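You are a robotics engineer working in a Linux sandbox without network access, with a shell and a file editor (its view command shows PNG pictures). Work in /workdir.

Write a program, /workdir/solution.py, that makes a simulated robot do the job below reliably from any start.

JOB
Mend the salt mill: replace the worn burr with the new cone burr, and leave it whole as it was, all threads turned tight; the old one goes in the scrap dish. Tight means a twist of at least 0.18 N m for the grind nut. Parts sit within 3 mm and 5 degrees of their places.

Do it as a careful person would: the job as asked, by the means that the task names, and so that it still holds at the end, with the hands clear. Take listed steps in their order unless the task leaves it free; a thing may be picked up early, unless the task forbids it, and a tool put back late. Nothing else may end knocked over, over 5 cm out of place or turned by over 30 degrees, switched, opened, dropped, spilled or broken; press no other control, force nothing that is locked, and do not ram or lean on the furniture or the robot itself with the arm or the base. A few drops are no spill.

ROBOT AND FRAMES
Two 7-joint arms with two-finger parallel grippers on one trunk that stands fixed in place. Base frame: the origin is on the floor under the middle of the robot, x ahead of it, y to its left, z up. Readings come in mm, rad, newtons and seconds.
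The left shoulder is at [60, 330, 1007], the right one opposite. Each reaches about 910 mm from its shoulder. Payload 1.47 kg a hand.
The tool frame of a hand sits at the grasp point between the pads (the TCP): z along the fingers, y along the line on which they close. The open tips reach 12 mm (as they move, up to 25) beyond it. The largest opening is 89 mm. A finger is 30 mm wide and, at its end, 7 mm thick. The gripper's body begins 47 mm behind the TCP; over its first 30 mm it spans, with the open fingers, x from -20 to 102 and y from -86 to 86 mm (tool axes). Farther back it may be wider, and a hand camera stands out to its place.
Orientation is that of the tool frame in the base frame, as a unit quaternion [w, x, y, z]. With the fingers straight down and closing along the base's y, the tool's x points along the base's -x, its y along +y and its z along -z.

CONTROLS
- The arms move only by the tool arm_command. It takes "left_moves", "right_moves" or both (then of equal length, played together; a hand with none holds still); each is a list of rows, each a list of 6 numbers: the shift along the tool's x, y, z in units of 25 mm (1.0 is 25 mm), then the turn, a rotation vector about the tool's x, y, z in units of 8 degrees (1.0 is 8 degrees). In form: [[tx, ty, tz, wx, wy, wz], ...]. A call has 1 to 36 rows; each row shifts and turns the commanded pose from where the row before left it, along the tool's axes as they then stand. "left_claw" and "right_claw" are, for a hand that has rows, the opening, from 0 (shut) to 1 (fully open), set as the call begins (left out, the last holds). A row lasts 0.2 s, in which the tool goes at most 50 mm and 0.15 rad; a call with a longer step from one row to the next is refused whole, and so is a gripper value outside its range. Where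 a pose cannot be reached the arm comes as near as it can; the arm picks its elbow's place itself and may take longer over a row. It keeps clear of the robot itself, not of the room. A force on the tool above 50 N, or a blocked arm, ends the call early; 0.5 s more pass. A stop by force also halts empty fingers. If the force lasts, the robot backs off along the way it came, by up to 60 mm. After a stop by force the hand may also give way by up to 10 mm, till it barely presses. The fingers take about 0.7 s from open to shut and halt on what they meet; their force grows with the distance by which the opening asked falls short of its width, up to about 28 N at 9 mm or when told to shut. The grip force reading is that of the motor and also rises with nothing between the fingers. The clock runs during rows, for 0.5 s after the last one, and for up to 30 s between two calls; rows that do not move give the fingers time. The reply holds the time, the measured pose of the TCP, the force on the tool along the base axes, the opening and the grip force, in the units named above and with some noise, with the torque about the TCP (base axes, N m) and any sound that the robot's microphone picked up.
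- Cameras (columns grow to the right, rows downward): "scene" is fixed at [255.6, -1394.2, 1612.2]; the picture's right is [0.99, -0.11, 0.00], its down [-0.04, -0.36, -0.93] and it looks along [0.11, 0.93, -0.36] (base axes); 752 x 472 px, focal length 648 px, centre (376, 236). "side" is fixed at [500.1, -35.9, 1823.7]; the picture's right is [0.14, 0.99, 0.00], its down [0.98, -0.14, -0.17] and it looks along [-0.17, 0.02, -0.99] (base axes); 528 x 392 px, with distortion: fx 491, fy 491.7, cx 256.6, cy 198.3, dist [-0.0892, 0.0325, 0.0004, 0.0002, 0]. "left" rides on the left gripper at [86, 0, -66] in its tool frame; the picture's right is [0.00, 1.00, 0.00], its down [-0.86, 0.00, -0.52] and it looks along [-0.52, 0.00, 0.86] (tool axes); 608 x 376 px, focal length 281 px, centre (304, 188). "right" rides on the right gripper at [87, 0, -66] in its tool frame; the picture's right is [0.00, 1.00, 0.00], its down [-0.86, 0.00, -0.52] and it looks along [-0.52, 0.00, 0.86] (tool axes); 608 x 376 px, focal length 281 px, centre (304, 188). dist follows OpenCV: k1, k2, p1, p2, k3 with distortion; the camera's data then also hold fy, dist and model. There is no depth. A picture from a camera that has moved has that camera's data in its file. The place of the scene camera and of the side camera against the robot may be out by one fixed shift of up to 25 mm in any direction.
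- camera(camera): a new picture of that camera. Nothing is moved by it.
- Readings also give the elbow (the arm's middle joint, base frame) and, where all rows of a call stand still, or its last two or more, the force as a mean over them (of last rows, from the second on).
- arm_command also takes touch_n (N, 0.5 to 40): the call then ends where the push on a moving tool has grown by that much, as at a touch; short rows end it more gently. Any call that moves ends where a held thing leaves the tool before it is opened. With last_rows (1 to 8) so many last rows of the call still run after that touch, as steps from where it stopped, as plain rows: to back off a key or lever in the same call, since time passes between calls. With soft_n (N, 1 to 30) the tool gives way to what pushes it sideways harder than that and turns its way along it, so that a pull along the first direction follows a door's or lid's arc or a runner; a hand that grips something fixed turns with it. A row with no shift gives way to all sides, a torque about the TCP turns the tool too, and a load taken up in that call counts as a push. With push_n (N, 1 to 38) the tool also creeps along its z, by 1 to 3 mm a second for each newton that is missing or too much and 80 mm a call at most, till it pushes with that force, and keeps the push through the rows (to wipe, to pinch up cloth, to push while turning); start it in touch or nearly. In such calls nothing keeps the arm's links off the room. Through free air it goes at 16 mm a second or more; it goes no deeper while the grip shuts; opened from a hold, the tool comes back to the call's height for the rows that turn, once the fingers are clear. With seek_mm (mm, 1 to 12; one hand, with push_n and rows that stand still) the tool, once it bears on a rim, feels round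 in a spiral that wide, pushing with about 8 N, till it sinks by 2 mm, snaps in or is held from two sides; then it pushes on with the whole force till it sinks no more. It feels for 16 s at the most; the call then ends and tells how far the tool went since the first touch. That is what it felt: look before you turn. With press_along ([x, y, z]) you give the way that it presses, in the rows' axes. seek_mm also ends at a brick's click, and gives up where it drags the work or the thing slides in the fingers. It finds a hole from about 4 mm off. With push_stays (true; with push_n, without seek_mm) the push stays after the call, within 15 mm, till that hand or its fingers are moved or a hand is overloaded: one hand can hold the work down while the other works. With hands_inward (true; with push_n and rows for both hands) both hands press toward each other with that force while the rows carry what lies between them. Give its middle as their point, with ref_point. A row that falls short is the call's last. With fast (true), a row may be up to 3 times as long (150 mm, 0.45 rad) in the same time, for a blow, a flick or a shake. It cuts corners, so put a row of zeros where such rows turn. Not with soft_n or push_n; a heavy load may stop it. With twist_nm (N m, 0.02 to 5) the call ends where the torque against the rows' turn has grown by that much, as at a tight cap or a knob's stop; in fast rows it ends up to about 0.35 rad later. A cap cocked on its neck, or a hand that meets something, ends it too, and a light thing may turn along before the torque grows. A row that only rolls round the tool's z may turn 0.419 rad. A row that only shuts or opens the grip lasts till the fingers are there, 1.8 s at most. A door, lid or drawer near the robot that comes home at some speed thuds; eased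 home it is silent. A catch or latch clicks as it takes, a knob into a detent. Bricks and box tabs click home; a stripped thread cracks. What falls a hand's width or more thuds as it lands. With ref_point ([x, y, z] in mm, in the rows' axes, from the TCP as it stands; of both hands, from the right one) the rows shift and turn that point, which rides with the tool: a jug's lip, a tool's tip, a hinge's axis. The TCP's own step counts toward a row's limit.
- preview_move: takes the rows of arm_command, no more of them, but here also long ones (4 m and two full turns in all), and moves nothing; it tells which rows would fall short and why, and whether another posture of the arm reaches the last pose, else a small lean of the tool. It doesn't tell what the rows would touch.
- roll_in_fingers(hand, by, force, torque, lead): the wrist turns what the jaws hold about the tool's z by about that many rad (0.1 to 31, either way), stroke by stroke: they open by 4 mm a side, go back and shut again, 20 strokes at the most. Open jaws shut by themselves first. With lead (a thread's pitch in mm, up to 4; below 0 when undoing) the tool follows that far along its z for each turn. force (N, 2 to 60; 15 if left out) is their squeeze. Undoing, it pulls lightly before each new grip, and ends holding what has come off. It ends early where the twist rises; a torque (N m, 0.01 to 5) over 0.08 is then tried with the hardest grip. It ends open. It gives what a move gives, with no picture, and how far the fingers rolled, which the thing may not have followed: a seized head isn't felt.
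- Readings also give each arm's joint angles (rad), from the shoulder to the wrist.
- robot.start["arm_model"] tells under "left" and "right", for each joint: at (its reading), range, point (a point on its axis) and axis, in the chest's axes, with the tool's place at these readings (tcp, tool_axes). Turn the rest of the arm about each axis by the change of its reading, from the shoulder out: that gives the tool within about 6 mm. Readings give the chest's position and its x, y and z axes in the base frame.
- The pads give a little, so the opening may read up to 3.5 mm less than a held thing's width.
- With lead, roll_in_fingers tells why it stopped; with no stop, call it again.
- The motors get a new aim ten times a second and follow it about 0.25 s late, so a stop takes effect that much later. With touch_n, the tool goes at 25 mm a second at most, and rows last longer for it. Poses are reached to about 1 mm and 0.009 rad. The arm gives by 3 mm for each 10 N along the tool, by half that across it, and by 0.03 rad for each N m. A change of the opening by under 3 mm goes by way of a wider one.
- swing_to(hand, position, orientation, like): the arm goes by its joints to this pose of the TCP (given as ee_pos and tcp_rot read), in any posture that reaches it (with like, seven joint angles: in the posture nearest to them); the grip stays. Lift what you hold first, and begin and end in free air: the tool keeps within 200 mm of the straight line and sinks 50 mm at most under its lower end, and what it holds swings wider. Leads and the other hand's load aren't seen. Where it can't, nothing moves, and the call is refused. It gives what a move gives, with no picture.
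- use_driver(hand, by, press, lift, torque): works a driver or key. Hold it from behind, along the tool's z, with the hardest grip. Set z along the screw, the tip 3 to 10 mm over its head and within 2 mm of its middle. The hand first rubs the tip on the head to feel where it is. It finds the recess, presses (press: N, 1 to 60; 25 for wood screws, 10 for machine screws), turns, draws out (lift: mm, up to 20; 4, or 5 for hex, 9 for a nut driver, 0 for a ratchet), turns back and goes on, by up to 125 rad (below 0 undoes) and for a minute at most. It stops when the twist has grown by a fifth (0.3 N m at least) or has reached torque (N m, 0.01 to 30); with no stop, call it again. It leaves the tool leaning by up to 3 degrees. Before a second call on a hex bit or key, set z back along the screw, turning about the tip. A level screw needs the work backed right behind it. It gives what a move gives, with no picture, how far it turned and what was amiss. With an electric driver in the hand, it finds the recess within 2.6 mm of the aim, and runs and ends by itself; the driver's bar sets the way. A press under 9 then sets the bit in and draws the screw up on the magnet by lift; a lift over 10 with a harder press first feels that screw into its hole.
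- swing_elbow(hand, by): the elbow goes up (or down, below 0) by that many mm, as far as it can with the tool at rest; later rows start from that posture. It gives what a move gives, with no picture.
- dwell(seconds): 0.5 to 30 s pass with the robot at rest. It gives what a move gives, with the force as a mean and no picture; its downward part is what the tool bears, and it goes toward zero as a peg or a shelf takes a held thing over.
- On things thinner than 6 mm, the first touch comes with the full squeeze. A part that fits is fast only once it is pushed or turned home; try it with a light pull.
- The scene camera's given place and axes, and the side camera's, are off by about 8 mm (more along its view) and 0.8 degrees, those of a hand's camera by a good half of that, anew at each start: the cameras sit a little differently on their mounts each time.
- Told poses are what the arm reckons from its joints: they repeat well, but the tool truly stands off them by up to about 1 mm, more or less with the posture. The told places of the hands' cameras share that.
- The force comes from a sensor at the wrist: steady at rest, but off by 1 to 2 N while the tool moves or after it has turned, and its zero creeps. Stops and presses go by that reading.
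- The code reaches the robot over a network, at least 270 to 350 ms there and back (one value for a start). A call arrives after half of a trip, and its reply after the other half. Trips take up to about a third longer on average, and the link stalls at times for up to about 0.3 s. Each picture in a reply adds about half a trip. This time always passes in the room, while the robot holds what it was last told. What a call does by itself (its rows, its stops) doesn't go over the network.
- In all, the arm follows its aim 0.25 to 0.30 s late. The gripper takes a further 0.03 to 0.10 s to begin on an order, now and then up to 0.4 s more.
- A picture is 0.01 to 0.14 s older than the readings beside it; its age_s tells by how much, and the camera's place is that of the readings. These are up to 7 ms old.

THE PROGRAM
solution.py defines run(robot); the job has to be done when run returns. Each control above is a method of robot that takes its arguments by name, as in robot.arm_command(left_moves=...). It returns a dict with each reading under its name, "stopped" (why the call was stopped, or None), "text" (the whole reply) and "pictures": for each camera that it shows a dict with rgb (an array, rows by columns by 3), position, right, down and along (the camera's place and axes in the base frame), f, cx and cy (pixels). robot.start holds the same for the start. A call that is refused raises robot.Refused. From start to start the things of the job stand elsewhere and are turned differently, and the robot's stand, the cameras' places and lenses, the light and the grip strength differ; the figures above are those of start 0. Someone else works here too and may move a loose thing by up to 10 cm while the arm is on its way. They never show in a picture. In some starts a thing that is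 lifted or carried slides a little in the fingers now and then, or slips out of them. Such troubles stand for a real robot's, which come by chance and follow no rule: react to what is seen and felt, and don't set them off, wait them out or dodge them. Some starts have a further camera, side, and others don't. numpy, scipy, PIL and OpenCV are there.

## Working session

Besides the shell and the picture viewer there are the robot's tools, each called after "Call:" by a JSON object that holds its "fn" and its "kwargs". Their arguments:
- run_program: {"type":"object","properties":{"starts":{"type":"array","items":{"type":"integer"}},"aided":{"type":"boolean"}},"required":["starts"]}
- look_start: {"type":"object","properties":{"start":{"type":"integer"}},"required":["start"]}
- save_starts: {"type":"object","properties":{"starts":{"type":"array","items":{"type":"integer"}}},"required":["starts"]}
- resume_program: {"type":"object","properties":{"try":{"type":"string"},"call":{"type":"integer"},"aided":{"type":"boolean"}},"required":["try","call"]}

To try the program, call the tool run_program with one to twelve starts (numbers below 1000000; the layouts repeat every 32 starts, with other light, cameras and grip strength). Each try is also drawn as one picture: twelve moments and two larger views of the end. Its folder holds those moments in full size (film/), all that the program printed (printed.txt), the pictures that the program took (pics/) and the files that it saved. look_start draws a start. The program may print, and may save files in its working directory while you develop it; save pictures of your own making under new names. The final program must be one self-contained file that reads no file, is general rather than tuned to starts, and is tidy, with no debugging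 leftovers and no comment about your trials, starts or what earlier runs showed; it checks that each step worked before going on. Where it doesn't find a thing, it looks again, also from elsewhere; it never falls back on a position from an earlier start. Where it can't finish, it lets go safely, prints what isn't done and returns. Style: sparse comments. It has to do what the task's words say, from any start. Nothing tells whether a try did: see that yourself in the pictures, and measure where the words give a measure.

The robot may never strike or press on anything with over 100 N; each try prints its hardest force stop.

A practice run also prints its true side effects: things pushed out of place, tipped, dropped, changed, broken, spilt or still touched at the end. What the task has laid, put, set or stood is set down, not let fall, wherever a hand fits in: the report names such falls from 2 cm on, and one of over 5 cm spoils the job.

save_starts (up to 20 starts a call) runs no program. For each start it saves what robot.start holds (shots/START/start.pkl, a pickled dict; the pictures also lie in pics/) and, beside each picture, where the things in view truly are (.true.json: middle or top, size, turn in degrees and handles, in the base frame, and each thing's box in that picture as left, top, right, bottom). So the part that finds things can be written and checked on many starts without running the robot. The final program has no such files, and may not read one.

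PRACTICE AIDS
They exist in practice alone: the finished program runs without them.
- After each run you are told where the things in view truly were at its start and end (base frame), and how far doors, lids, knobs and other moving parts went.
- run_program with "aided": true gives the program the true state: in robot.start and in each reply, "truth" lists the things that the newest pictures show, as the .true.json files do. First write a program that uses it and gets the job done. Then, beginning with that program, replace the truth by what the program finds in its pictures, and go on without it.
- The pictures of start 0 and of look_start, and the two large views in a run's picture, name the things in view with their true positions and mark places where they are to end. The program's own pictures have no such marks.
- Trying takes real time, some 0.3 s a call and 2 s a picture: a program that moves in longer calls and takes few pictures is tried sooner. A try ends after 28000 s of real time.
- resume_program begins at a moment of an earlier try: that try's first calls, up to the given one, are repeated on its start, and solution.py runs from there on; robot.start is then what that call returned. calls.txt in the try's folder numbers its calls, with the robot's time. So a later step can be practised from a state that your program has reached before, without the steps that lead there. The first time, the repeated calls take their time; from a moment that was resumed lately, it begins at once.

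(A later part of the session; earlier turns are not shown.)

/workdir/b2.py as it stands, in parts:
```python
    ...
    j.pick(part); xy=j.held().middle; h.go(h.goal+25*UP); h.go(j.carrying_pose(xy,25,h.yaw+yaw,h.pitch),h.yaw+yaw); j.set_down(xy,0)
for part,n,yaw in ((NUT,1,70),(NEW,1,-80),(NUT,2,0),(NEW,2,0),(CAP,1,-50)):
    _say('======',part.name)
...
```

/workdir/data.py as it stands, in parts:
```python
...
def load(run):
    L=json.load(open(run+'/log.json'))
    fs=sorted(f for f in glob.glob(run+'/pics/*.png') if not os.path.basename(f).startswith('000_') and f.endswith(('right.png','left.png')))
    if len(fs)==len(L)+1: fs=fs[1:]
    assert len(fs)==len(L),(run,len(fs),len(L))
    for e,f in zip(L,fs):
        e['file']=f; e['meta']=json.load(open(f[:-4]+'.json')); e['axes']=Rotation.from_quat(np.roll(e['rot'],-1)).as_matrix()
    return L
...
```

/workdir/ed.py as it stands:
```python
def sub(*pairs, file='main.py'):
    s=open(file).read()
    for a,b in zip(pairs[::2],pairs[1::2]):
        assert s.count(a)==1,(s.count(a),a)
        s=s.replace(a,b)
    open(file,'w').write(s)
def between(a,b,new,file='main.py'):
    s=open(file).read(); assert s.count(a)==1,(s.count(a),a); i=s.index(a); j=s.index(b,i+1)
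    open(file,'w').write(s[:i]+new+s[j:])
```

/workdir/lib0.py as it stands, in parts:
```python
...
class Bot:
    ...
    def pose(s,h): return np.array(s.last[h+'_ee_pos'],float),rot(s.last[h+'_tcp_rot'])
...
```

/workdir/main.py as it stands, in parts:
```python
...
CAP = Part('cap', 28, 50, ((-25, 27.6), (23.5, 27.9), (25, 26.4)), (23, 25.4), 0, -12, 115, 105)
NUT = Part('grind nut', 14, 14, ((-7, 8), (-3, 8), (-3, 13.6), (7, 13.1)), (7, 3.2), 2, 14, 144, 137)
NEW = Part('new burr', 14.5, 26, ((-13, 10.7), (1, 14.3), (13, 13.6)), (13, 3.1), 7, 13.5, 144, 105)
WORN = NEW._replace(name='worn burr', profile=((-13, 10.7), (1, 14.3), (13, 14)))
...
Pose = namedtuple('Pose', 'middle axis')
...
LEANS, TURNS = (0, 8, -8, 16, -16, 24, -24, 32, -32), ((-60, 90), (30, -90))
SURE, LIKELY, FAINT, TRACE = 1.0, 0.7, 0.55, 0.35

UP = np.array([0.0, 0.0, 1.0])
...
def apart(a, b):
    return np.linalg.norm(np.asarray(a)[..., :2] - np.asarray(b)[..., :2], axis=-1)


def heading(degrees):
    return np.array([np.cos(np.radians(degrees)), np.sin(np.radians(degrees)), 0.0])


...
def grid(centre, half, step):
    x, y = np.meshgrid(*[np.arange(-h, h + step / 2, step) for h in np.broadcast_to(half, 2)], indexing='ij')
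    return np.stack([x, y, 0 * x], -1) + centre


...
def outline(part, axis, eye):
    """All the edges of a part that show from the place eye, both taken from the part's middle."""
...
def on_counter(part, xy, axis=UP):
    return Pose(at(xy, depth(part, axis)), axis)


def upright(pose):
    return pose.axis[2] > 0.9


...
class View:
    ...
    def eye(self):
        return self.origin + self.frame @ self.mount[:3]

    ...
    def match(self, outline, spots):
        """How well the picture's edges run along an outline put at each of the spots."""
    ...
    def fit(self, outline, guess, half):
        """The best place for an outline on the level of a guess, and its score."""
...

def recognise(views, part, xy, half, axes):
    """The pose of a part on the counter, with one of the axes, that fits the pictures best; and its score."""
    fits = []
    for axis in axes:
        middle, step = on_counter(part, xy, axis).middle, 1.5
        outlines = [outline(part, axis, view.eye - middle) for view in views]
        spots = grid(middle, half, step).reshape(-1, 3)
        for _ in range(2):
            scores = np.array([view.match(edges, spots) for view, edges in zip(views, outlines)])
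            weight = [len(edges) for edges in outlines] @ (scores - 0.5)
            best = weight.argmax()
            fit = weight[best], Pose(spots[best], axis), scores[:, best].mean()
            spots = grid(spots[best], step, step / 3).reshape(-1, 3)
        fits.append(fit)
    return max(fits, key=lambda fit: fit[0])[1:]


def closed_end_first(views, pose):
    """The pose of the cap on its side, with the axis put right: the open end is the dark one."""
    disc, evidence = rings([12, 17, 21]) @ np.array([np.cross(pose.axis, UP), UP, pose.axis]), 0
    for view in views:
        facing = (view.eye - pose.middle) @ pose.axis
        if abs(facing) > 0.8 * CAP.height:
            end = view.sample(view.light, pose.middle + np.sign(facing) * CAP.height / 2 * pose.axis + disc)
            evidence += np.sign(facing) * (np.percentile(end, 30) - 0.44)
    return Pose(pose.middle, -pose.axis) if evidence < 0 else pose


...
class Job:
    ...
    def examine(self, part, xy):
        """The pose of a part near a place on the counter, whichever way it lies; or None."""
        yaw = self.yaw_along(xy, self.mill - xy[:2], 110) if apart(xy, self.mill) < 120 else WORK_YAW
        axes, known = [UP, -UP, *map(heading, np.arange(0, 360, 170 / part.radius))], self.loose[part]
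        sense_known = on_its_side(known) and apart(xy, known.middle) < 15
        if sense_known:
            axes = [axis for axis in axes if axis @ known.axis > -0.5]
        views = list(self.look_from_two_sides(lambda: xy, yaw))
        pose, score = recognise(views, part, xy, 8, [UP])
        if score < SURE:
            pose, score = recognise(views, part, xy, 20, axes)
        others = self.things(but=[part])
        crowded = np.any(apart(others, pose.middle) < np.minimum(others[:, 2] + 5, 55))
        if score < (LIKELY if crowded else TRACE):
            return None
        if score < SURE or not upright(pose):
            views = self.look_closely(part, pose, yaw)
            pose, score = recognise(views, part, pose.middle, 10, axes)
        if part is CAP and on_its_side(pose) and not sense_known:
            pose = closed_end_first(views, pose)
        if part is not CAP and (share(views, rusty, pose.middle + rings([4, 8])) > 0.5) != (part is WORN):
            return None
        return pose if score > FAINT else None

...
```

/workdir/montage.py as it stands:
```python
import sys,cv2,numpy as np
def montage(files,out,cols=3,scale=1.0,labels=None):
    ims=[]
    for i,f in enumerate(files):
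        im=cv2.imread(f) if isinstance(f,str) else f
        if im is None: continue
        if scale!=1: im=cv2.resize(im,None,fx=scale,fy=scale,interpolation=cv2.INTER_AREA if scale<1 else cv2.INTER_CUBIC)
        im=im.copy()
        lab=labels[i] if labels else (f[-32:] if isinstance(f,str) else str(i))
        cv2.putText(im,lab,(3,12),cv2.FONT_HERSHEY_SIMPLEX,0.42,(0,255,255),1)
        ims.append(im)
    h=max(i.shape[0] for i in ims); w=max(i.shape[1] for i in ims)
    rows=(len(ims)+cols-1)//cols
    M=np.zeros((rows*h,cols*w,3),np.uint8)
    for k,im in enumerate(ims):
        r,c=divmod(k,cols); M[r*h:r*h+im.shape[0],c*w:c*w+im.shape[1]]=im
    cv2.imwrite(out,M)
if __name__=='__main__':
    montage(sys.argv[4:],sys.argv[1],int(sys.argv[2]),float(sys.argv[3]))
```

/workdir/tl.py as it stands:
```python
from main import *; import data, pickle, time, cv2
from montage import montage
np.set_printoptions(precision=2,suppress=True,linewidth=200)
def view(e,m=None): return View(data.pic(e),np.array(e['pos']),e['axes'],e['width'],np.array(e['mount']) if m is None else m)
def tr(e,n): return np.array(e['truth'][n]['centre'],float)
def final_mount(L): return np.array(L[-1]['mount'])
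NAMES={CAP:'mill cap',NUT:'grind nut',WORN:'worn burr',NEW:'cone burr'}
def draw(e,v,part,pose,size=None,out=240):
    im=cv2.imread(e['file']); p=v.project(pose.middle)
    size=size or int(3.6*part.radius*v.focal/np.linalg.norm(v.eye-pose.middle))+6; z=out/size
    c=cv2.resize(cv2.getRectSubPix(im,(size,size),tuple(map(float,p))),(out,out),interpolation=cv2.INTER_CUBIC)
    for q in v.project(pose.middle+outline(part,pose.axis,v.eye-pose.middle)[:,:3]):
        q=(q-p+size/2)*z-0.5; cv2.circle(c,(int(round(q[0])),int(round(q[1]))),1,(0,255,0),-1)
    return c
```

```bash
cd /workdir; cat > t25.py <<'E'
from tl import *
ims=[];lab=[]
L=data.load('runs/036_start26')
for part,t0,t1,yaws,el in ((NEW,490,512,range(0,360,4),17),(NUT,753,773,range(0,360,4),0)):
  for e in L:
    t=e['truth'].get(NAMES[part])
    if t0<e['time']<t1:
        v=view(e); c=np.array(t['centre'],float)
        p,s=recognise([v],part,c,4,[heading(y)*np.cos(np.radians(el))+UP*np.sin(np.radians(el)) for y in yaws])
        ims.append(draw(e,v,part,p,out=300)); lab.append(f"{e['time']:.0f} h{v.eye[2]-890:.0f} {s:.2f} {np.degrees(np.arctan2(p.axis[1],p.axis[0])):.0f} {np.round(p.middle-c,1)}")
montage(ims[:18],'v/a.png',4,1,lab)
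E
python t25.py
```

```text
(no output)
```

View /workdir/v/a.png

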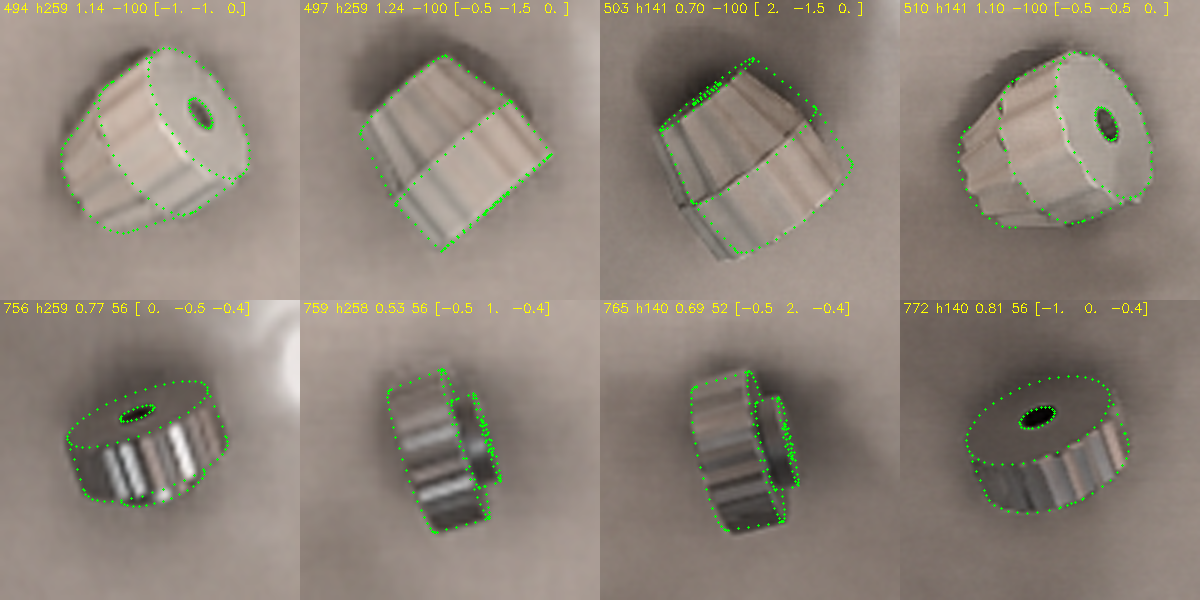

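```bash
cd /workdir && python - <<'E'
from ed import *
between("def recognise(views, part, xy, half, axes):","def closed_end_first(",'''def resting_axes(part):
    """The ways in which a part can lie; a burr also rests on its cone."""
    slopes = np.radians([0, 16] if part in (NEW, WORN) else [0])
    return [UP, -UP] + [np.cos(slope) * heading(yaw) + np.sin(slope) * UP
                        for slope in slopes for yaw in np.arange(0, 360, 140 / part.radius)]


def recognise(views, part, xy, half, axes):
    """The pose of a part on the counter, with one of the axes, that fits the pictures best; and its score.

    The pictures may disagree about its place by a little.
    """
    fits = []
    for axis in axes:
        middle = on_counter(part, xy, axis).middle
        outlines, spots = [outline(part, axis, view.eye - middle) for view in views], grid(middle, half, 1.5)
        scores = sum(ndimage.maximum_filter(view.match(edges, spots.reshape(-1, 3)).reshape(spots.shape[:2]), 2)
                     for view, edges in zip(views, outlines))
        fits.append((scores.max(), spots.reshape(-1, 3)[scores.argmax()], axis, outlines))
    poses = []
    for _, spot, axis, outlines in sorted(fits, key=lambda fit: -fit[0])[:8]:
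        middles, scores = zip(*[view.fit(edges, spot, 2) for view, edges in zip(views, outlines)])
        weight = np.dot([len(edges) for edges in outlines], np.subtract(scores, 0.4))
        poses.append((weight, Pose(np.mean(middles, 0), axis), np.mean(scores)))
    return max(poses, key=lambda pose: pose[0])[1:]


''')
sub("axes, known = [UP, -UP, *map(heading, np.arange(0, 360, 170 / part.radius))], self.loose[part]","axes, known = resting_axes(part), self.loose[part]")
E
cat > t26.py <<'E'
from tl import *
import sys
from multiprocessing import Pool
J=[]
for run in ('036_start26','034_start17','034_start14','034_start23','033_start26'):
    L=data.load('runs/'+run); E=[e for e in L if 'examine' in e['tag'] or 'look_closely' in e['tag']]
    for a,b in zip(E[::2],E[1::2]):
        if apart(a['pos'],b['pos'])<5: J.append((run,a,b))
def f(x):
    run,a,b=x; V=[view(a),view(b)]; out=[]
    for part in (NUT,NEW,CAP):
        t=b['truth'].get(NAMES[part]); true=t is not None and apart(t['centre'],a['pos'])<20 and t['centre'][2]<930
        if part is CAP and not true: continue
        p,s=recognise(V,part,a['pos'],20 if a['pos'][2]>1070 else 10,resting_axes(part))
        out.append((run,round(a['time']),part.name,true,a['pos'][2]>1070,s,(t['tilt'],round(np.degrees(np.arccos(p.axis[2]))),round((np.degrees(np.arctan2(p.axis[1],p.axis[0]))-t['yaw'])%360),round(float(apart(p.middle,t['centre'])),1)) if true else [n for n,o in b['truth'].items() if apart(o['centre'],p.middle)<60]))
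    return out
cv2.setNumThreads(1)
R=sum(Pool(8).map(f,J),[]); pickle.dump(R,open('/tmp/r.pkl','wb'))
for name in ('grind nut','new burr','cap'):
    for far in (True,False):
        T=[r for r in R if r[2]==name and r[4]==far and r[3]]; D=sorted([r for r in R if r[2]==name and r[4]==far and not r[3]],key=lambda r:-r[5])
        print(name,'far' if far else 'near',[(round(float(r[5]),2),*r[6]) for r in T if name!='cap' or r[6][0]!=r[6][1]])
        print('   decoys',len(D),[(round(float(r[5]),2),*r[6]) for r in D[:14]])
E
nproc; time OMP_NUM_THREADS=1 python t26.py
```

```text
2
grind nut far [(1.28, 0, 0, 42, 0.9), (1.28, 0, 0, 42, 1.0), (1.32, 0, 0, 332, 1.1), (1.09, 0, 0, 332, 0.8), (0.64, 90, 0, 35, 2.4), (1.23, 0, 0, 166, 0.4), (1.27, 0, 0, 161, 0.2), (1.24, 0, 0, 161, 0.0), (1.03, 180, 180, 37, 1.1), (1.06, 180, 180, 37, 1.0), (0.58, 90, 0, 224, 0.6), (1.21, 0, 0, 232, 0.5), (0.96, 0, 0, 137, 1.4), (1.21, 0, 0, 186, 0.3), (1.22, 0, 0, 131, 1.0), (1.3, 0, 0, 42, 1.1)]
   decoys 85 [(1.04, 'grind nut'), (0.83, 'cone burr'), (0.82, 'cone burr'), (0.79, 'cone burr'), (0.74, 'mill cap'), (0.73, 'cone burr'), (0.73, 'mill cap'), (0.73, 'mill cap'), (0.73, 'cone burr'), (0.72, 'mill cap'), (0.72, 'cone burr'), (0.72, 'cone burr'), (0.71, 'cone burr'), (0.71, 'cone burr')]
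grind nut near [(1.37, 0, 0, 332, 1.2), (0.75, 90, 90, 85, 1.3), (0.75, 90, 90, 94, 1.2)]
   decoys 28 [(0.5, 'cone burr'), (0.5, 'mill cap'), (0.47, 'cone burr'), (0.47, 'cone burr'), (0.45, 'cone burr'), (0.43, 'grind nut'), (0.43, 'worn burr', 'scrap dish'), (0.43, 'mill cap'), (0.42, 'mill cap'), (0.42, 'mill cap'), (0.41, 'mill cap'), (0.41, 'mill cap'), (0.4, 'mill cap'), (0.38, 'salt mill')]
new burr far [(1.53, 0, 0, 281, 0.8), (1.06, 73, 74, 109, 1.4), (1.09, 73, 74, 109, 0.8), (1.09, 73, 74, 109, 0.7), (1.07, 73, 74, 109, 1.5), (1.07, 73, 74, 109, 0.7), (1.41, 0, 0, 97, 0.8), (1.47, 0, 0, 277, 1.0), (1.35, 0, 0, 43, 1.4), (1.25, 0, 0, 44, 0.7), (1.44, 0, 0, 163, 0.4), (1.47, 0, 0, 281, 0.7), (0.89, 90, 90, 272, 0.5), (0.9, 180, 180, 11, 0.9), (0.74, 90, 90, 191, 0.5), (0.77, 90, 90, 191, 3.1), (0.82, 90, 90, 94, 1.1), (0.79, 90, 90, 94, 1.2), (0.79, 90, 90, 94, 1.2), (0.8, 90, 90, 94, 1.1), (0.79, 90, 90, 94, 1.3), (0.73, 90, 90, 191, 2.4)]
   decoys 79 [(1.01, 'grind nut'), (1.0, 'grind nut'), (0.96, 'grind nut'), (0.95, 'grind nut'), (0.91, 'grind nut'), (0.91, 'grind nut'), (0.91, 'grind nut'), (0.91, 'grind nut'), (0.9, 'grind nut'), (0.9, 'grind nut'), (0.88, 'grind nut'), (0.83, 'grind nut'), (0.75, 'grind nut'), (0.75, 'grind nut')]
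new burr near [(0.83, 73, 74, 109, 0.8), (0.92, 73, 74, 109, 1.0), (0.94, 73, 74, 109, 1.4), (0.92, 73, 74, 109, 0.7)]
   decoys 27 [(0.61, 'mill cap'), (0.58, 'grind nut'), (0.56, 'grind nut'), (0.55, 'grind nut'), (0.49, 'mill cap'), (0.48, 'salt mill'), (0.46, 'salt mill'), (0.46, 'mill cap'), (0.45, 'mill cap'), (0.44, 'worn burr', 'scrap dish'), (0.44,), (0.43, 'mill cap'), (0.43, 'mill cap'), (0.42, 'mill cap')]
cap far [(1.0, 180, 0, 84, 1.9)]
   decoys 0 []
cap near [(0.56, 0, 180, 330, 2.2)]
   decoys 0 []
real	6m7.849s
user	11m38.638s
sys	0m12.699s
```

```bash
cd /workdir && python - <<'E'
from ed import *
sub("SURE, LIKELY, FAINT, TRACE = 1.0, 0.7, 0.55, 0.35","SURE, LIKELY, FAINT, TRACE = 1.0, 0.7, 0.62, 0.38",
"        if score < SURE or not upright(pose):\n","        if score < SURE or not upright(pose) or apart(pose.middle, known.middle) > 10:\n")
E
grep -n "FAINT\|TRACE" main.py; sed -n '/    def examine/,/    def find(/p' main.py
python - <<'E'
from ed import *
sub("((NUT,1,70),(NEW,1,-80),(NUT,2,0),(NEW,2,0),(CAP,1,-50))","((NEW,1,0),(NUT,1,70),(NEW,1,-80),(NUT,2,0),(NEW,2,0))",file='b2.py')
E
python mk.py b2.py 024_start26:147
```

```text
39:SURE, LIKELY, FAINT, TRACE = 1.0, 0.7, 0.62, 0.38
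677:        return pose if view.fit(outline(part, pose.axis, view.eye - pose.middle), pose.middle, 4)[1] > TRACE else None
700:        if score < (LIKELY if crowded else TRACE):
709:        return pose if score > FAINT else None
    def examine(self, part, xy):
        """The pose of a part near a place on the counter, whichever way it lies; or None."""
        yaw = self.yaw_along(xy, self.mill - xy[:2], 110) if apart(xy, self.mill) < 120 else WORK_YAW
        axes, known = resting_axes(part), self.loose[part]
        sense_known = on_its_side(known) and apart(xy, known.middle) < 15
        if sense_known:
            axes = [axis for axis in axes if axis @ known.axis > -0.5]
        views = list(self.look_from_two_sides(lambda: xy, yaw))
        pose, score = recognise(views, part, xy, 8, [UP])
        if score < SURE:
            pose, score = recognise(views, part, xy, 20, axes)
        others = self.things(but=[part])
        crowded = np.any(apart(others, pose.middle) < np.minimum(others[:, 2] + 5, 55))
        if score < (LIKELY if crowded else TRACE):
            return None
        if score < SURE or not upright(pose) or apart(pose.middle, known.middle) > 10:
            views = self.look_closely(part, pose, yaw)
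            pose, score = recognise(views, part, pose.middle, 10, axes)
        if part is CAP and on_its_side(pose) and not sense_known:
            pose = closed_end_first(views, pose)
        if part is not CAP and (share(views, rusty, pose.middle + rings([4, 8])) > 0.5) != (part is WORN):
            return None
        return pose if score > FAINT else None

    def find(self, part):
```

Call:
{"fn": "resume_program", "kwargs": {"try": "024_start26", "call": 147, "aided": true}}

```text
start 26: the program ran to its end; ended at 1161 s after 469 calls; force stops 0; side effects: none; picture: runs/037_start26/film.png
truly, at the start (base frame, mm): salt mill middle [543.0, -205.0, 962.0], turned -40.0 degrees; cone burr middle [421.0, -144.0, 903.0], turned 79.0 degrees; mill cap middle [543.0, -205.0, 1020.0], turned -40.0 degrees; scrap top [471.0, 29.0, 894.0], turned -115.0 degrees; scrap dish middle [471.0, 29.0, 900.0], turned -115.0 degrees; kettle lid middle [811.0, -35.0, 1105.0], turned to -0.0 degrees (shut 0.0, open 82.0); teaspoon middle [620.0, -50.0, 897.0], turned -90.0 degrees; kettle switch middle [713.0, -87.0, 928.0], turned to 0.0 degrees (shut 0.0, open 14.0); kettle middle [810.0, -63.0, 1004.0], turned -90.0 degrees; kettle base middle [810.0, -32.0, 901.0], turned -90.0 degrees
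truly, at the end (base frame, mm): salt mill middle [543.0, -204.0, 962.0], turned -39.0 degrees; cone burr middle [374.0, -207.0, 903.0], turned 143.0 degrees; mill cap middle [511.0, -361.0, 915.0], turned -39.0 degrees; worn burr middle [470.0, 28.0, 907.0], turned -41.0 degrees; scrap top [471.0, 29.0, 894.0], turned -115.0 degrees; scrap dish middle [471.0, 29.0, 900.0], turned -115.0 degrees; teaspoon middle [620.0, -50.0, 897.0], turned -90.0 degrees; kitchen scale tare button middle [654.0, -345.0, 909.0], slid to -0.0 (shut 0.0, open 2.0); kettle switch middle [713.0, -87.0, 928.0], turned to 0.0 degrees (shut 0.0, open 14.0); kitchen scale middle [740.0, -290.0, 899.0], turned -90.0 degrees; cereal bowl middle [690.0, -480.0, 921.0], turned -90.0 degrees; cutlery drawer middle [601.0, -522.0, 750.0], slid to 0.0 (shut 0.0, open 420.0)
truly, parts that move: kettle lid turns from 0 (shut) to 82 (open) degrees: -0 at the start, -0 to -0 on the way, -0 at the end; kettle switch turns from 0 (shut) to 14 (open) degrees: 0 at the start, 0 to 0 on the way, 0 at the end; kitchen scale tare button slides from 0 (shut) to 2 (open) mm: -0 at the start, -0 to -0 on the way, -0 at the end; cutlery drawer slides from 0 (shut) to 420 (open) mm: 0 at the start, 0 to 0 on the way, 0 at the end; store cupboard door turns from 0 (shut) to 100 (open) degrees: 0 at the start, 0 to 0 on the way, 0 at the end; cloth drawer slides from 0 (shut) to 420 (open) mm: 0 at the start, 0 to 0 on the way, 0 at the end
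024_start26:147 306.5
```

```bash
cd /workdir; ls runs | tail -2; grep -v "STEP\|let go\|  mill\|examine" runs/037*/dev.txt | cut -c1-140 | sed 's/grind nut/nut/g; s/new burr/burr/g' | head -130
```

```text
036_start26
037_start26
[321] ====== burr
[330]   angles burr [-252.7  -60.    90. ]
[338]   NOT TAKEN 50.8 [ 417.2 -133.4  917.4]
[349]   angles burr [-172.7    0.     0. ]
[360] picked burr in_hand [ 0.1 -0.6 26.1] [ 0.  0. -1.] true [ 0.9  0.  26.1] (0, 79.0)
[368] ====== nut
[376]   angles nut [-45.8 -60.   90. ]
[407] TURNED nut [ 450.1 -440.6  903.6] [-0.7  0.7 -0. ] err [1.1 3.4] (90, 44.0) call 55
[416]     recognise 258 0.54 nut [ 448.5 -443.3  903.6] [-0.6  0.8  0. ] err [-0.5  0.7] (90, 44.0)
[430]     recognise 141 0.81 nut [ 447.9 -442.3  903.6] [-0.6  0.8  0. ] err [-1.1  1.7] (90, 44.0)
[430]   angles nut [-230.    0.    0.]
[443] picked nut in_hand [ 2.3  0.  13.9] [-1.  0. -0.] true [ 3.5 -0.5 13.5] (90, 45.0)
[451] MOVED nut [448.0, -444.0, 904.0] [454.0, -447.0, 904.0] tilt 90
[463]     recognise 259 0.59 nut [ 452.4 -446.7  903.6] [0.5 0.9 0. ] err [-1.6  0.3] (90, -26.0)
[477]     recognise 139 0.77 nut [ 452.6 -446.4  903.6] [0.5 0.9 0. ] err [-1.4  0.6] (90, -26.0)
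[477]   angles nut [-120.    0.    0.]
[492] picked nut in_hand [-1.8  0.  13.8] [ 1.  0. -0.] true [-2.1  0.3 13.4] (90, -27.0)
[510] parked nut nut [ 470.  -460.   903.6] [ 0.2 -1.   0. ] err [-4.  0.] (90, -164.0)
[518]     recognise 258 0.61 nut [ 473.4 -460.9  903.6] [ 0.3 -0.9  0. ] err [-0.6 -0.9] (90, -164.0)
[531]     recognise 141 0.76 nut [ 472.8 -460.4  903.6] [ 0.3 -0.9  0. ] err [-1.2 -0.4] (90, -164.0)
[531]   angles nut [-70. -60.  90.]
[547] picked nut in_hand [-3.5  0.  22.8] [-0.5  0.  -0.9] true [-3.   0.1 22.9] (90, -163.0)
[548] SLID nut [-2.8  0.2 22.7] [-5.5  0.3 22.7] tilt 3 tcp [467.3, -446.9, 934.9]
[558] TURNED nut [ 473.  -460.3  897.1] [0. 0. 1.] err [-1.   1.7] (0, 123.0) call 134
[568]   angles nut [-157.7    0.     0. ]
[578] picked nut in_hand [-0.1 -0.4 21.5] [-0. -0. -1.] true [ 0.6  0.4 21.5] (1, 123.0)
[585] ====== burr
[595]   angles burr [-252.7  -60.    90. ]
[610]   NOT TAKEN 50.4 [ 417.7 -133.4  917.5]
[620]   angles burr [-172.7    0.     0. ]
[622] MOVED cone burr [421.0, -144.0, 903.0] [403.0, -173.0, 903.0] tilt 0
[625] MOVED cone burr [403.0, -173.0, 903.0] [378.0, -213.0, 903.0] tilt 0
[638]     recognise 259 0.17 burr [ 434.6 -156.8  904.3] [ 1.  -0.2  0. ] err [56.6 56.2] (0, 75.0)
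[666]     recognise 258 1.51 burr [ 377.6 -213.7  903. ] [0. 0. 1.] err [-0.4 -0.7] (0, 75.0)
[680]     recognise 141 1.11 burr [ 377.5 -213.5  903. ] [0. 0. 1.] err [-0.5 -0.5] (0, 75.0)
[680]   angles burr [-189.8    0.     0. ]
[693] picked burr in_hand [ 0.1 -0.2 26.4] [ 0.  0. -1.] true [ 1.1 -0.3 26.4] (0, 74.0)
[713]   angles burr [-189.6    0.     0. ]
[728] picked burr in_hand [-0.5 -0.1 26.3] [-0. -0. -1.] true [ 0.5 -0.7 26.3] (0, 155.0)
[735] ====== nut
[744]   angles nut [-77.7 -60.   90. ]
[773] TURNED nut [ 472.  -462.   903.6] [-0.2  1.  -0. ] err [-1.  1.] (90, -169.0) call 253
[781]     recognise 259 0.53 nut [ 472.  -462.9  903.6] [-0.2  1.   0. ] err [-1.   0.1] (90, -169.0)
[794]     recognise 141 0.9 nut [ 471.9 -462.6  903.6] [-0.2  1.   0. ] err [-1.1  0.4] (90, -169.0)
[794]   angles nut [-80. -60.  90.]
[821] TURNED nut [ 471.5 -462.6  897.1] [-0.  0. -1.] err [0.5 2.4] (180, -95.0) call 278
[830]   angles nut [-168.2    0.     0. ]
[836]   OTHER END nut [ 470.8 -463.7  897. ] [0. 0. 1.] err [-0.2  1.3] (180, -95.0)
[836]   angles nut [-78.2 -60.   90. ]
[850] picked nut in_hand [-11.4   0.   21.5] [-0.9 -0.   0.5] true [-10.9   0.4  22.3] (179, -95.0)
[856] SLID nut [-10.9   0.5  21.7] [-13.2   0.6  22. ] tilt 90 tcp [467.7, -445.2, 918.4]
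[861] TURNED nut [ 471.8 -465.   903.6] [ 0.2 -1.   0. ] err [1.8 2. ] (90, -168.0) call 299
[870]     recognise 258 0.53 nut [ 469.4 -467.6  903.6] [ 0.2 -1.   0. ] err [-0.6 -0.6] (90, -168.0)
[884]     recognise 140 0.9 nut [ 469.3 -467.1  903.6] [ 0.2 -1.   0. ] err [-0.7 -0.1] (90, -168.0)
[884]   angles nut [-80. -60.  90.]
[901] picked nut in_hand [-3.5  0.  23.9] [-0.5 -0.  -0.9] true [-3.2  0.5 23.7] (90, -168.0)
[912] TURNED nut [ 469.5 -467.   897. ] [-0. -0.  1.] err [-0.5  1. ] (0, 123.0) call 328
[922]   angles nut [-198.7    0.     0. ]
[934] picked nut in_hand [-0.1 -0.4 20.7] [ 0.  0. -1.] true [ 1.1  0.4 20.7] (1, 122.0)
[942] ====== burr
[950]   angles burr [-249.5  -60.    90. ]
[976] MOVED cone burr [377.0, -211.0, 907.0] [375.0, -207.0, 904.0] tilt 73
[979] TURNED burr [ 377.3 -211.7  904.3] [ 0.3 -0.9  0. ] err [ 1.3 -5.7] (73, -171.0) call 367
[986]     recognise 258 1.06 burr [ 374.6 -206.9  903.9] [ 0.5 -0.8  0.3] err [-1.4 -0.9] (73, -171.0)
[1002]     recognise 141 1.02 burr [ 374.7 -206.6  903.9] [ 0.5 -0.8  0.3] err [-1.3 -0.6] (73, -171.0)
[1002]   angles burr [-240.7  -60.    90. ]
[1030] TURNED burr [ 375.2 -206.3  906.2] [ 0.1 -0.2 -1. ] err [-1.8  1.7] (180, -104.0) call 394
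[1038]     recognise 259 0.9 burr [ 375.8 -208.8  903. ] [-0. -0. -1.] err [-1.2 -0.8] (180, -104.0)
[1054]     recognise 141 0.82 burr [ 376.  -208.3  903. ] [-0. -0. -1.] err [-1.  -0.3] (180, -104.0)
[1054]   angles burr [-248.9  -60.    90. ]
[1073] picked burr in_hand [-6.4  0.  17.9] [-0.9  0.   0.5] true [-6.6  0.1 17.6] (180, -104.0)
[1085] TURNED burr [ 376.2 -208.2  904.3] [-0.4  0.9 -0. ] err [ 2.2 -0.2] (90, -160.0) call 423
[1093]     recognise 258 0.83 burr [ 368.  -210.2  903.9] [-1.  -0.1  0.3] err [-6.  -2.2] (90, -160.0)
[1106]     recognise 141 0.8 burr [ 373.  -207.6  904.3] [-0.3  1.   0. ] err [-1.   0.4] (90, -160.0)
[1106]   angles burr [-253.8  -60.    90. ]
[1120] picked burr in_hand [-2.5  0.  22.8] [-0.5  0.  -0.9] true [-2.5 -0.5 23.5] (90, -161.0)
[1132] TURNED burr [ 373.4 -207.5  903.1] [-0.  0.  1.] err [-0.6 -0.5] (0, 143.0) call 449
[1140]   angles burr [-188.7    0.     0. ]
[1154] picked burr in_hand [-0.3  0.  26.4] [-0.  0. -1.] true [ 0.6 -0.6 26.4] (0, 143.0)
```

```bash
cd /workdir && cat main.py dev.py > solution.py && cp main.py main_v3.py
```

```text
(no output)
```

Call:
{"fn": "run_program", "kwargs": {"starts": [6,14,23,29,30,31,32,33,34,35,36,37], "aided": true}}

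```text
start 6: the program ran to its end; ended at 622 s after 325 calls; force stops 0; side effects: none; picture: runs/038_start6/film.png
truly, at the start (base frame, mm): salt mill middle [491.0, -187.0, 962.0], turned -45.0 degrees; cone burr middle [499.0, 15.0, 903.0], turned 9.0 degrees; mill cap middle [491.0, -187.0, 1020.0], turned -45.0 degrees; scrap top [483.0, 121.0, 894.0], turned -102.0 degrees; scrap dish middle [483.0, 121.0, 900.0], turned -102.0 degrees; teaspoon middle [620.0, 50.0, 897.0], turned -90.0 degrees; kettle lid middle [811.0, 65.0, 1105.0], turned to -0.0 degrees (shut 0.0, open 82.0); kettle switch middle [713.0, 13.0, 928.0], turned to 0.0 degrees (shut 0.0, open 14.0); kitchen scale tare button middle [654.0, -245.0, 909.0], slid to -0.0 (shut 0.0, open 2.0)
truly, at the end (base frame, mm): salt mill middle [490.0, -188.0, 962.0], turned -44.0 degrees; cone burr middle [491.0, -188.0, 1008.0], turned 64.0 degrees; mill cap middle [490.0, -188.0, 1020.0], turned -51.0 degrees; worn burr middle [482.0, 122.0, 907.0], turned -39.0 degrees; scrap top [483.0, 121.0, 894.0], turned -102.0 degrees; kitchen scale tare button middle [654.0, -245.0, 909.0], slid to -0.0 (shut 0.0, open 2.0); cereal bowl middle [690.0, -380.0, 921.0], turned -90.0 degrees; scrap dish middle [483.0, 121.0, 900.0], turned -102.0 degrees
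truly, parts that move: kettle lid turns from 0 (shut) to 82 (open) degrees: -0 at the start, -0 to -0 on the way, -0 at the end; kettle switch turns from 0 (shut) to 14 (open) degrees: 0 at the start, 0 to 0 on the way, 0 at the end; kitchen scale tare button slides from 0 (shut) to 2 (open) mm: -0 at the start, -0 to -0 on the way, -0 at the end; cloth drawer slides from 0 (shut) to 420 (open) mm: 0 at the start, 0 to 0 on the way, 0 at the end; store cupboard door turns from 0 (shut) to 100 (open) degrees: 0 at the start, 0 to 0 on the way, 0 at the end
The mill is mended.

start 14: the program ran to its end; ended at 684 s after 364 calls; force stops 0; side effects: none; picture: runs/038_start14/film.png
truly, at the start (base frame, mm): salt mill middle [607.0, -246.0, 962.0], turned -121.0 degrees; cone burr middle [720.0, -55.0, 903.0], turned -43.0 degrees; mill cap middle [607.0, -246.0, 1020.0], turned -121.0 degrees; scrap top [608.0, -33.0, 894.0], turned 24.0 degrees; scrap dish middle [608.0, -33.0, 900.0], turned 24.0 degrees
truly, at the end (base frame, mm): salt mill middle [608.0, -243.0, 962.0], turned -121.0 degrees; cone burr middle [608.0, -243.0, 1008.0], turned 161.0 degrees; mill cap middle [608.0, -243.0, 1020.0], turned -120.0 degrees; worn burr middle [607.0, -32.0, 907.0], turned -124.0 degrees; scrap top [608.0, -33.0, 894.0], turned 24.0 degrees
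truly, parts that move: kitchen scale tare button slides from 0 (shut) to 2 (open) mm: -0 at the start, -0 to -0 on the way, -0 at the end; kettle switch turns from 0 (shut) to 14 (open) degrees: 0 at the start, 0 to 0 on the way, 0 at the end; kettle lid turns from 0 (shut) to 82 (open) degrees: -0 at the start, -0 to -0 on the way, -0 at the end; cutlery drawer slides from 0 (shut) to 420 (open) mm: 0 at the start, 0 to 0 on the way, 0 at the end; cloth drawer slides from 0 (shut) to 420 (open) mm: 0 at the start, 0 to 0 on the way, 0 at the end; store cupboard door turns from 0 (shut) to 100 (open) degrees: 0 at the start, 0 to 0 on the way, 0 at the end
The mill is mended.

start 23: the program ran to its end; ended at 613 s after 336 calls; force stops 0; side effects: none; picture: runs/038_start23/film.png
truly, at the start (base frame, mm): salt mill middle [522.0, -34.0, 962.0], turned -146.0 degrees; cone burr middle [630.0, -144.0, 903.0], turned -163.0 degrees; mill cap middle [522.0, -34.0, 1020.0], turned -146.0 degrees; scrap top [549.0, 98.0, 894.0], turned -71.0 degrees; scrap dish middle [549.0, 98.0, 900.0], turned -71.0 degrees
truly, at the end (base frame, mm): salt mill middle [522.0, -34.0, 962.0], turned -146.0 degrees; cone burr middle [522.0, -34.0, 1008.0], turned 171.0 degrees; mill cap middle [522.0, -34.0, 1020.0], turned -145.0 degrees; worn burr middle [549.0, 99.0, 907.0], turned -146.0 degrees; scrap top [549.0, 98.0, 894.0], turned -71.0 degrees; scrap dish middle [549.0, 98.0, 900.0], turned -71.0 degrees
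truly, parts that move: kettle switch turns from 0 (shut) to 14 (open) degrees: 0 at the start, 0 to 0 on the way, 0 at the end; kitchen scale tare button slides from 0 (shut) to 2 (open) mm: -0 at the start, -0 to -0 on the way, -0 at the end; kettle lid turns from 0 (shut) to 82 (open) degrees: -0 at the start, -0 to -0 on the way, -0 at the end; store cupboard door turns from 0 (shut) to 100 (open) degrees: 0 at the start, 0 to 0 on the way, 0 at the end; cutlery drawer slides from 0 (shut) to 420 (open) mm: 0 at the start, 0 to 0 on the way, 0 at the end; cloth drawer slides from 0 (shut) to 420 (open) mm: 0 at the start, 0 to 0 on the way, 0 at the end
The mill is mended.

start 29: the program ran to its end; ended at 725 s after 365 calls; force stops 0; side effects: none; picture: runs/038_start29/film.png
truly, at the start (base frame, mm): salt mill middle [648.0, -151.0, 962.0], turned -73.0 degrees; cone burr middle [688.0, -237.0, 903.0], turned 73.0 degrees; mill cap middle [648.0, -151.0, 1020.0], turned -73.0 degrees; scrap top [648.0, 14.0, 894.0], turned 114.0 degrees; scrap dish middle [648.0, 14.0, 900.0], turned 114.0 degrees
truly, at the end (base frame, mm): salt mill middle [648.0, -151.0, 962.0], turned -73.0 degrees; cone burr middle [649.0, -151.0, 1008.0], turned -166.0 degrees; mill cap middle [648.0, -151.0, 1020.0], turned -81.0 degrees; worn burr middle [647.0, 15.0, 907.0], turned -76.0 degrees; scrap top [648.0, 14.0, 894.0], turned 114.0 degrees
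truly, parts that move: kitchen scale tare button slides from 0 (shut) to 2 (open) mm: -0 at the start, -0 to -0 on the way, -0 at the end; kettle switch turns from 0 (shut) to 14 (open) degrees: 0 at the start, 0 to 0 on the way, 0 at the end; kettle lid turns from 0 (shut) to 82 (open) degrees: -0 at the start, -0 to -0 on the way, -0 at the end; cutlery drawer slides from 0 (shut) to 420 (open) mm: 0 at the start, 0 to 0 on the way, 0 at the end; cloth drawer slides from 0 (shut) to 420 (open) mm: 0 at the start, 0 to 0 on the way, 0 at the end; store cupboard door turns from 0 (shut) to 100 (open) degrees: 0 at the start, 0 to 0 on the way, 0 at the end
The mill is mended.

start 30: the program ran to its end; ended at 634 s after 332 calls; force stops 0; side effects: none; picture: runs/038_start30/film.png
truly, at the start (base frame, mm): salt mill middle [572.0, -107.0, 962.0], turned -131.0 degrees; cone burr middle [629.0, -4.0, 903.0], turned -25.0 degrees; mill cap middle [572.0, -107.0, 1020.0], turned -131.0 degrees; scrap top [638.0, 117.0, 894.0], turned -5.0 degrees; scrap dish middle [638.0, 117.0, 900.0], turned -5.0 degrees
truly, at the end (base frame, mm): salt mill middle [573.0, -104.0, 962.0], turned -131.0 degrees; cone burr middle [573.0, -103.0, 1008.0], turned -84.0 degrees; mill cap middle [573.0, -104.0, 1020.0], turned -131.0 degrees; worn burr middle [646.0, 117.0, 907.0], turned -134.0 degrees; scrap top [638.0, 117.0, 894.0], turned -5.0 degrees
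truly, parts that move: kitchen scale tare button slides from 0 (shut) to 2 (open) mm: -0 at the start, -0 to -0 on the way, -0 at the end; kettle switch turns from 0 (shut) to 14 (open) degrees: 0 at the start, 0 to 0 on the way, 0 at the end; kettle lid turns from 0 (shut) to 82 (open) degrees: -0 at the start, -0 to -0 on the way, -0 at the end; cutlery drawer slides from 0 (shut) to 420 (open) mm: 0 at the start, 0 to 0 on the way, 0 at the end; cloth drawer slides from 0 (shut) to 420 (open) mm: 0 at the start, 0 to 0 on the way, 0 at the end; store cupboard door turns from 0 (shut) to 100 (open) degrees: 0 at the start, 0 to 0 on the way, 0 at the end
The mill is mended.

start 31: the program ran to its end; ended at 629 s after 340 calls; force stops 0; side effects: none; picture: runs/038_start31/film.png
truly, at the start (base frame, mm): salt mill middle [520.0, -169.0, 962.0], turned -97.0 degrees; cone burr middle [662.0, -201.0, 903.0], turned -93.0 degrees; mill cap middle [520.0, -169.0, 1020.0], turned -97.0 degrees; scrap top [600.0, 15.0, 894.0], turned 46.0 degrees; scrap dish middle [600.0, 15.0, 900.0], turned 46.0 degrees
truly, at the end (base frame, mm): salt mill middle [520.0, -168.0, 962.0], turned -97.0 degrees; cone burr middle [520.0, -168.0, 1008.0], turned 96.0 degrees; mill cap middle [520.0, -168.0, 1020.0], turned -99.0 degrees; worn burr middle [599.0, 15.0, 907.0], turned -95.0 degrees; scrap top [600.0, 15.0, 894.0], turned 46.0 degrees; kitchen scale tare button middle [754.0, -295.0, 909.0], slid to -0.0 (shut 0.0, open 2.0)
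truly, parts that move: kettle switch turns from 0 (shut) to 14 (open) degrees: 0 at the start, 0 to 0 on the way, 0 at the end; kitchen scale tare button slides from 0 (shut) to 2 (open) mm: -0 at the start, -0 to -0 on the way, -0 at the end; kettle lid turns from 0 (shut) to 82 (open) degrees: -0 at the start, -0 to -0 on the way, -0 at the end; cutlery drawer slides from 0 (shut) to 420 (open) mm: 0 at the start, 0 to 0 on the way, 0 at the end; cloth drawer slides from 0 (shut) to 420 (open) mm: 0 at the start, 0 to 0 on the way, 0 at the end; store cupboard door turns from 0 (shut) to 100 (open) degrees: 0 at the start, 0 to 0 on the way, 0 at the end
The mill is mended.

start 32: the program ran to its end; ended at 647 s after 334 calls; force stops 0; side effects: none; picture: runs/038_start32/film.png
truly, at the start (base frame, mm): salt mill middle [488.0, 19.0, 962.0], turned -90.0 degrees; cone burr middle [568.0, 72.0, 903.0], turned -152.0 degrees; mill cap middle [488.0, 19.0, 1020.0], turned -90.0 degrees; scrap top [506.0, -131.0, 894.0], turned 116.0 degrees; scrap dish middle [506.0, -131.0, 900.0], turned 116.0 degrees
truly, at the end (base frame, mm): salt mill middle [487.0, 18.0, 962.0], turned -88.0 degrees; cone burr middle [487.0, 18.0, 1008.0], turned -169.0 degrees; mill cap middle [487.0, 18.0, 1020.0], turned -90.0 degrees; worn burr middle [505.0, -131.0, 907.0], turned -86.0 degrees; scrap top [506.0, -131.0, 894.0], turned 116.0 degrees; scrap dish middle [506.0, -131.0, 900.0], turned 116.0 degrees; cereal bowl middle [740.0, -330.0, 921.0], turned -90.0 degrees; kitchen scale tare button middle [704.0, -195.0, 909.0], slid to -0.0 (shut 0.0, open 2.0)
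truly, parts that move: kettle switch turns from 0 (shut) to 14 (open) degrees: 0 at the start, 0 to 0 on the way, 0 at the end; kitchen scale tare button slides from 0 (shut) to 2 (open) mm: -0 at the start, -0 to -0 on the way, -0 at the end; cutlery drawer slides from 0 (shut) to 420 (open) mm: 0 at the start, 0 to 0 on the way, 0 at the end; store cupboard door turns from 0 (shut) to 100 (open) degrees: 0 at the start, 0 to 0 on the way, 0 at the end; cloth drawer slides from 0 (shut) to 420 (open) mm: 0 at the start, 0 to 0 on the way, 0 at the end
The mill is mended.

start 33: the program ran to its end; ended at 650 s after 331 calls; force stops 0; side effects: none; picture: runs/038_start33/film.png
truly, at the start (base frame, mm): salt mill middle [522.0, -60.0, 962.0], turned -100.0 degrees; cone burr middle [502.0, 16.0, 903.0], turned -121.0 degrees; mill cap middle [522.0, -60.0, 1020.0], turned -100.0 degrees; scrap top [465.0, 178.0, 894.0], turned 129.0 degrees; scrap dish middle [465.0, 178.0, 900.0], turned 129.0 degrees; teaspoon middle [620.0, 150.0, 897.0], turned -90.0 degrees; kettle switch middle [713.0, 112.0, 928.0], turned to 0.0 degrees (shut 0.0, open 14.0)
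truly, at the end (base frame, mm): salt mill middle [520.0, -60.0, 962.0], turned -101.0 degrees; cone burr middle [519.0, -60.0, 1008.0], turned 122.0 degrees; mill cap middle [520.0, -60.0, 1020.0], turned -100.0 degrees; worn burr middle [465.0, 178.0, 907.0], turned -101.0 degrees; scrap top [465.0, 178.0, 894.0], turned 129.0 degrees; scrap dish middle [465.0, 178.0, 900.0], turned 129.0 degrees; cereal bowl middle [690.0, -280.0, 921.0], turned -90.0 degrees; kitchen scale tare button middle [654.0, -145.0, 909.0], slid to -0.0 (shut 0.0, open 2.0)
truly, parts that move: kettle switch turns from 0 (shut) to 14 (open) degrees: 0 at the start, 0 to 0 on the way, 0 at the end; kettle lid turns from 0 (shut) to 82 (open) degrees: -0 at the start, -0 to -0 on the way, -0 at the end; kitchen scale tare button slides from 0 (shut) to 2 (open) mm: -0 at the start, -0 to -0 on the way, -0 at the end; cloth drawer slides from 0 (shut) to 420 (open) mm: 0 at the start, 0 to 0 on the way, 0 at the end; store cupboard door turns from 0 (shut) to 100 (open) degrees: 0 at the start, 0 to 0 on the way, 0 at the end
The mill is mended.

start 34: the program ran to its end; ended at 636 s after 331 calls; force stops 0; side effects: none; picture: runs/038_start34/film.png
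truly, at the start (base frame, mm): salt mill middle [579.0, -196.0, 962.0], turned -102.0 degrees; cone burr middle [632.0, -56.0, 903.0], turned 151.0 degrees; mill cap middle [579.0, -196.0, 1020.0], turned -102.0 degrees; scrap top [589.0, 56.0, 894.0], turned -76.0 degrees; scrap dish middle [589.0, 56.0, 900.0], turned -76.0 degrees
truly, at the end (base frame, mm): salt mill middle [578.0, -195.0, 962.0], turned -103.0 degrees; cone burr middle [579.0, -195.0, 1008.0], turned 177.0 degrees; mill cap middle [578.0, -195.0, 1020.0], turned -101.0 degrees; worn burr middle [588.0, 57.0, 907.0], turned -98.0 degrees; scrap top [589.0, 56.0, 894.0], turned -76.0 degrees
truly, parts that move: kettle switch turns from 0 (shut) to 14 (open) degrees: 0 at the start, 0 to 0 on the way, 0 at the end; kitchen scale tare button slides from 0 (shut) to 2 (open) mm: -0 at the start, -0 to -0 on the way, -0 at the end; kettle lid turns from 0 (shut) to 82 (open) degrees: -0 at the start, -0 to -0 on the way, -0 at the end; cutlery drawer slides from 0 (shut) to 420 (open) mm: 0 at the start, 0 to 0 on the way, 0 at the end; cloth drawer slides from 0 (shut) to 420 (open) mm: 0 at the start, 0 to 0 on the way, 0 at the end; store cupboard door turns from 0 (shut) to 100 (open) degrees: 0 at the start, 0 to 0 on the way, 0 at the end
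The mill is mended.

start 35: the program ran to its end; ended at 617 s after 332 calls; force stops 0; side effects: none; picture: runs/038_start35/film.png
truly, at the start (base frame, mm): salt mill middle [493.0, -111.0, 962.0], turned -133.0 degrees; cone burr middle [600.0, 5.0, 903.0], turned 177.0 degrees; mill cap middle [493.0, -111.0, 1020.0], turned -133.0 degrees; scrap top [560.0, 130.0, 894.0], turned -90.0 degrees; scrap dish middle [560.0, 130.0, 900.0], turned -90.0 degrees; teaspoon middle [670.0, 50.0, 897.0], turned -90.0 degrees
truly, at the end (base frame, mm): salt mill middle [492.0, -111.0, 962.0], turned -133.0 degrees; cone burr middle [492.0, -111.0, 1008.0], turned 177.0 degrees; mill cap middle [492.0, -111.0, 1020.0], turned 103.0 degrees; worn burr middle [558.0, 130.0, 907.0], turned -132.0 degrees; scrap top [560.0, 130.0, 894.0], turned -90.0 degrees; kitchen scale tare button middle [704.0, -245.0, 909.0], slid to -0.0 (shut 0.0, open 2.0); cereal bowl middle [740.0, -380.0, 921.0], turned -90.0 degrees; scrap dish middle [560.0, 130.0, 900.0], turned -90.0 degrees
truly, parts that move: kettle switch turns from 0 (shut) to 14 (open) degrees: 0 at the start, 0 to 0 on the way, 0 at the end; kettle lid turns from 0 (shut) to 82 (open) degrees: -0 at the start, -0 to -0 on the way, -0 at the end; kitchen scale tare button slides from 0 (shut) to 2 (open) mm: -0 at the start, -0 to -0 on the way, -0 at the end; cutlery drawer slides from 0 (shut) to 420 (open) mm: 0 at the start, 0 to 0 on the way, 0 at the end; cloth drawer slides from 0 (shut) to 420 (open) mm: 0 at the start, 0 to 0 on the way, 0 at the end; store cupboard door turns from 0 (shut) to 100 (open) degrees: 0 at the start, 0 to 0 on the way, 0 at the end
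The mill is mended.

start 36: the program ran to its end; ended at 692 s after 355 calls; force stops 0; side effects: none; picture: runs/038_start36/film.png
truly, at the start (base frame, mm): salt mill middle [655.0, -146.0, 962.0], turned -60.0 degrees; cone burr middle [682.0, 64.0, 903.0], turned 164.0 degrees; mill cap middle [655.0, -146.0, 1020.0], turned -60.0 degrees; scrap top [597.0, 163.0, 894.0], turned -106.0 degrees
truly, at the end (base frame, mm): salt mill middle [656.0, -145.0, 962.0], turned -62.0 degrees; cone burr middle [656.0, -145.0, 1008.0], turned 161.0 degrees; mill cap middle [656.0, -145.0, 1020.0], turned 58.0 degrees; worn burr middle [604.0, 161.0, 907.0], turned -60.0 degrees; scrap top [597.0, 163.0, 894.0], turned -106.0 degrees; scrap dish middle [597.0, 163.0, 900.0], turned -106.0 degrees
truly, parts that move: kitchen scale tare button slides from 0 (shut) to 2 (open) mm: -0 at the start, -0 to -0 on the way, -0 at the end; kettle switch turns from 0 (shut) to 14 (open) degrees: 0 at the start, 0 to 0 on the way, 0 at the end; kettle lid turns from 0 (shut) to 82 (open) degrees: -0 at the start, -0 to -0 on the way, -0 at the end; cutlery drawer slides from 0 (shut) to 420 (open) mm: 0 at the start, 0 to 0 on the way, 0 at the end; cloth drawer slides from 0 (shut) to 420 (open) mm: 0 at the start, 0 to 0 on the way, 0 at the end; store cupboard door turns from 0 (shut) to 100 (open) degrees: 0 at the start, 0 to 0 on the way, 0 at the end
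The mill is mended.

start 37: the program ran to its end; ended at 631 s after 329 calls; force stops 0; side effects: none; picture: runs/038_start37/film.png
truly, at the start (base frame, mm): salt mill middle [645.0, -245.0, 962.0], turned -29.0 degrees; cone burr middle [635.0, -147.0, 903.0], turned 179.0 degrees; mill cap middle [645.0, -245.0, 1020.0], turned -29.0 degrees; scrap top [616.0, 30.0, 894.0], turned -91.0 degrees; scrap dish middle [616.0, 30.0, 900.0], turned -91.0 degrees
truly, at the end (base frame, mm): salt mill middle [645.0, -247.0, 962.0], turned -29.0 degrees; cone burr middle [645.0, -247.0, 1008.0], turned 102.0 degrees; mill cap middle [645.0, -247.0, 1020.0], turned -29.0 degrees; worn burr middle [615.0, 31.0, 907.0], turned -28.0 degrees; scrap top [616.0, 30.0, 894.0], turned -91.0 degrees
truly, parts that move: kitchen scale tare button slides from 0 (shut) to 2 (open) mm: -0 at the start, -0 to -0 on the way, -0 at the end; kettle switch turns from 0 (shut) to 14 (open) degrees: 0 at the start, 0 to 0 on the way, 0 at the end; kettle lid turns from 0 (shut) to 82 (open) degrees: -0 at the start, -0 to -0 on the way, -0 at the end; cutlery drawer slides from 0 (shut) to 420 (open) mm: 0 at the start, 0 to 0 on the way, 0 at the end; cloth drawer slides from 0 (shut) to 420 (open) mm: 0 at the start, 0 to 0 on the way, 0 at the end; store cupboard door turns from 0 (shut) to 100 (open) degrees: 0 at the start, 0 to 0 on the way, 0 at the end
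The mill is mended.
```

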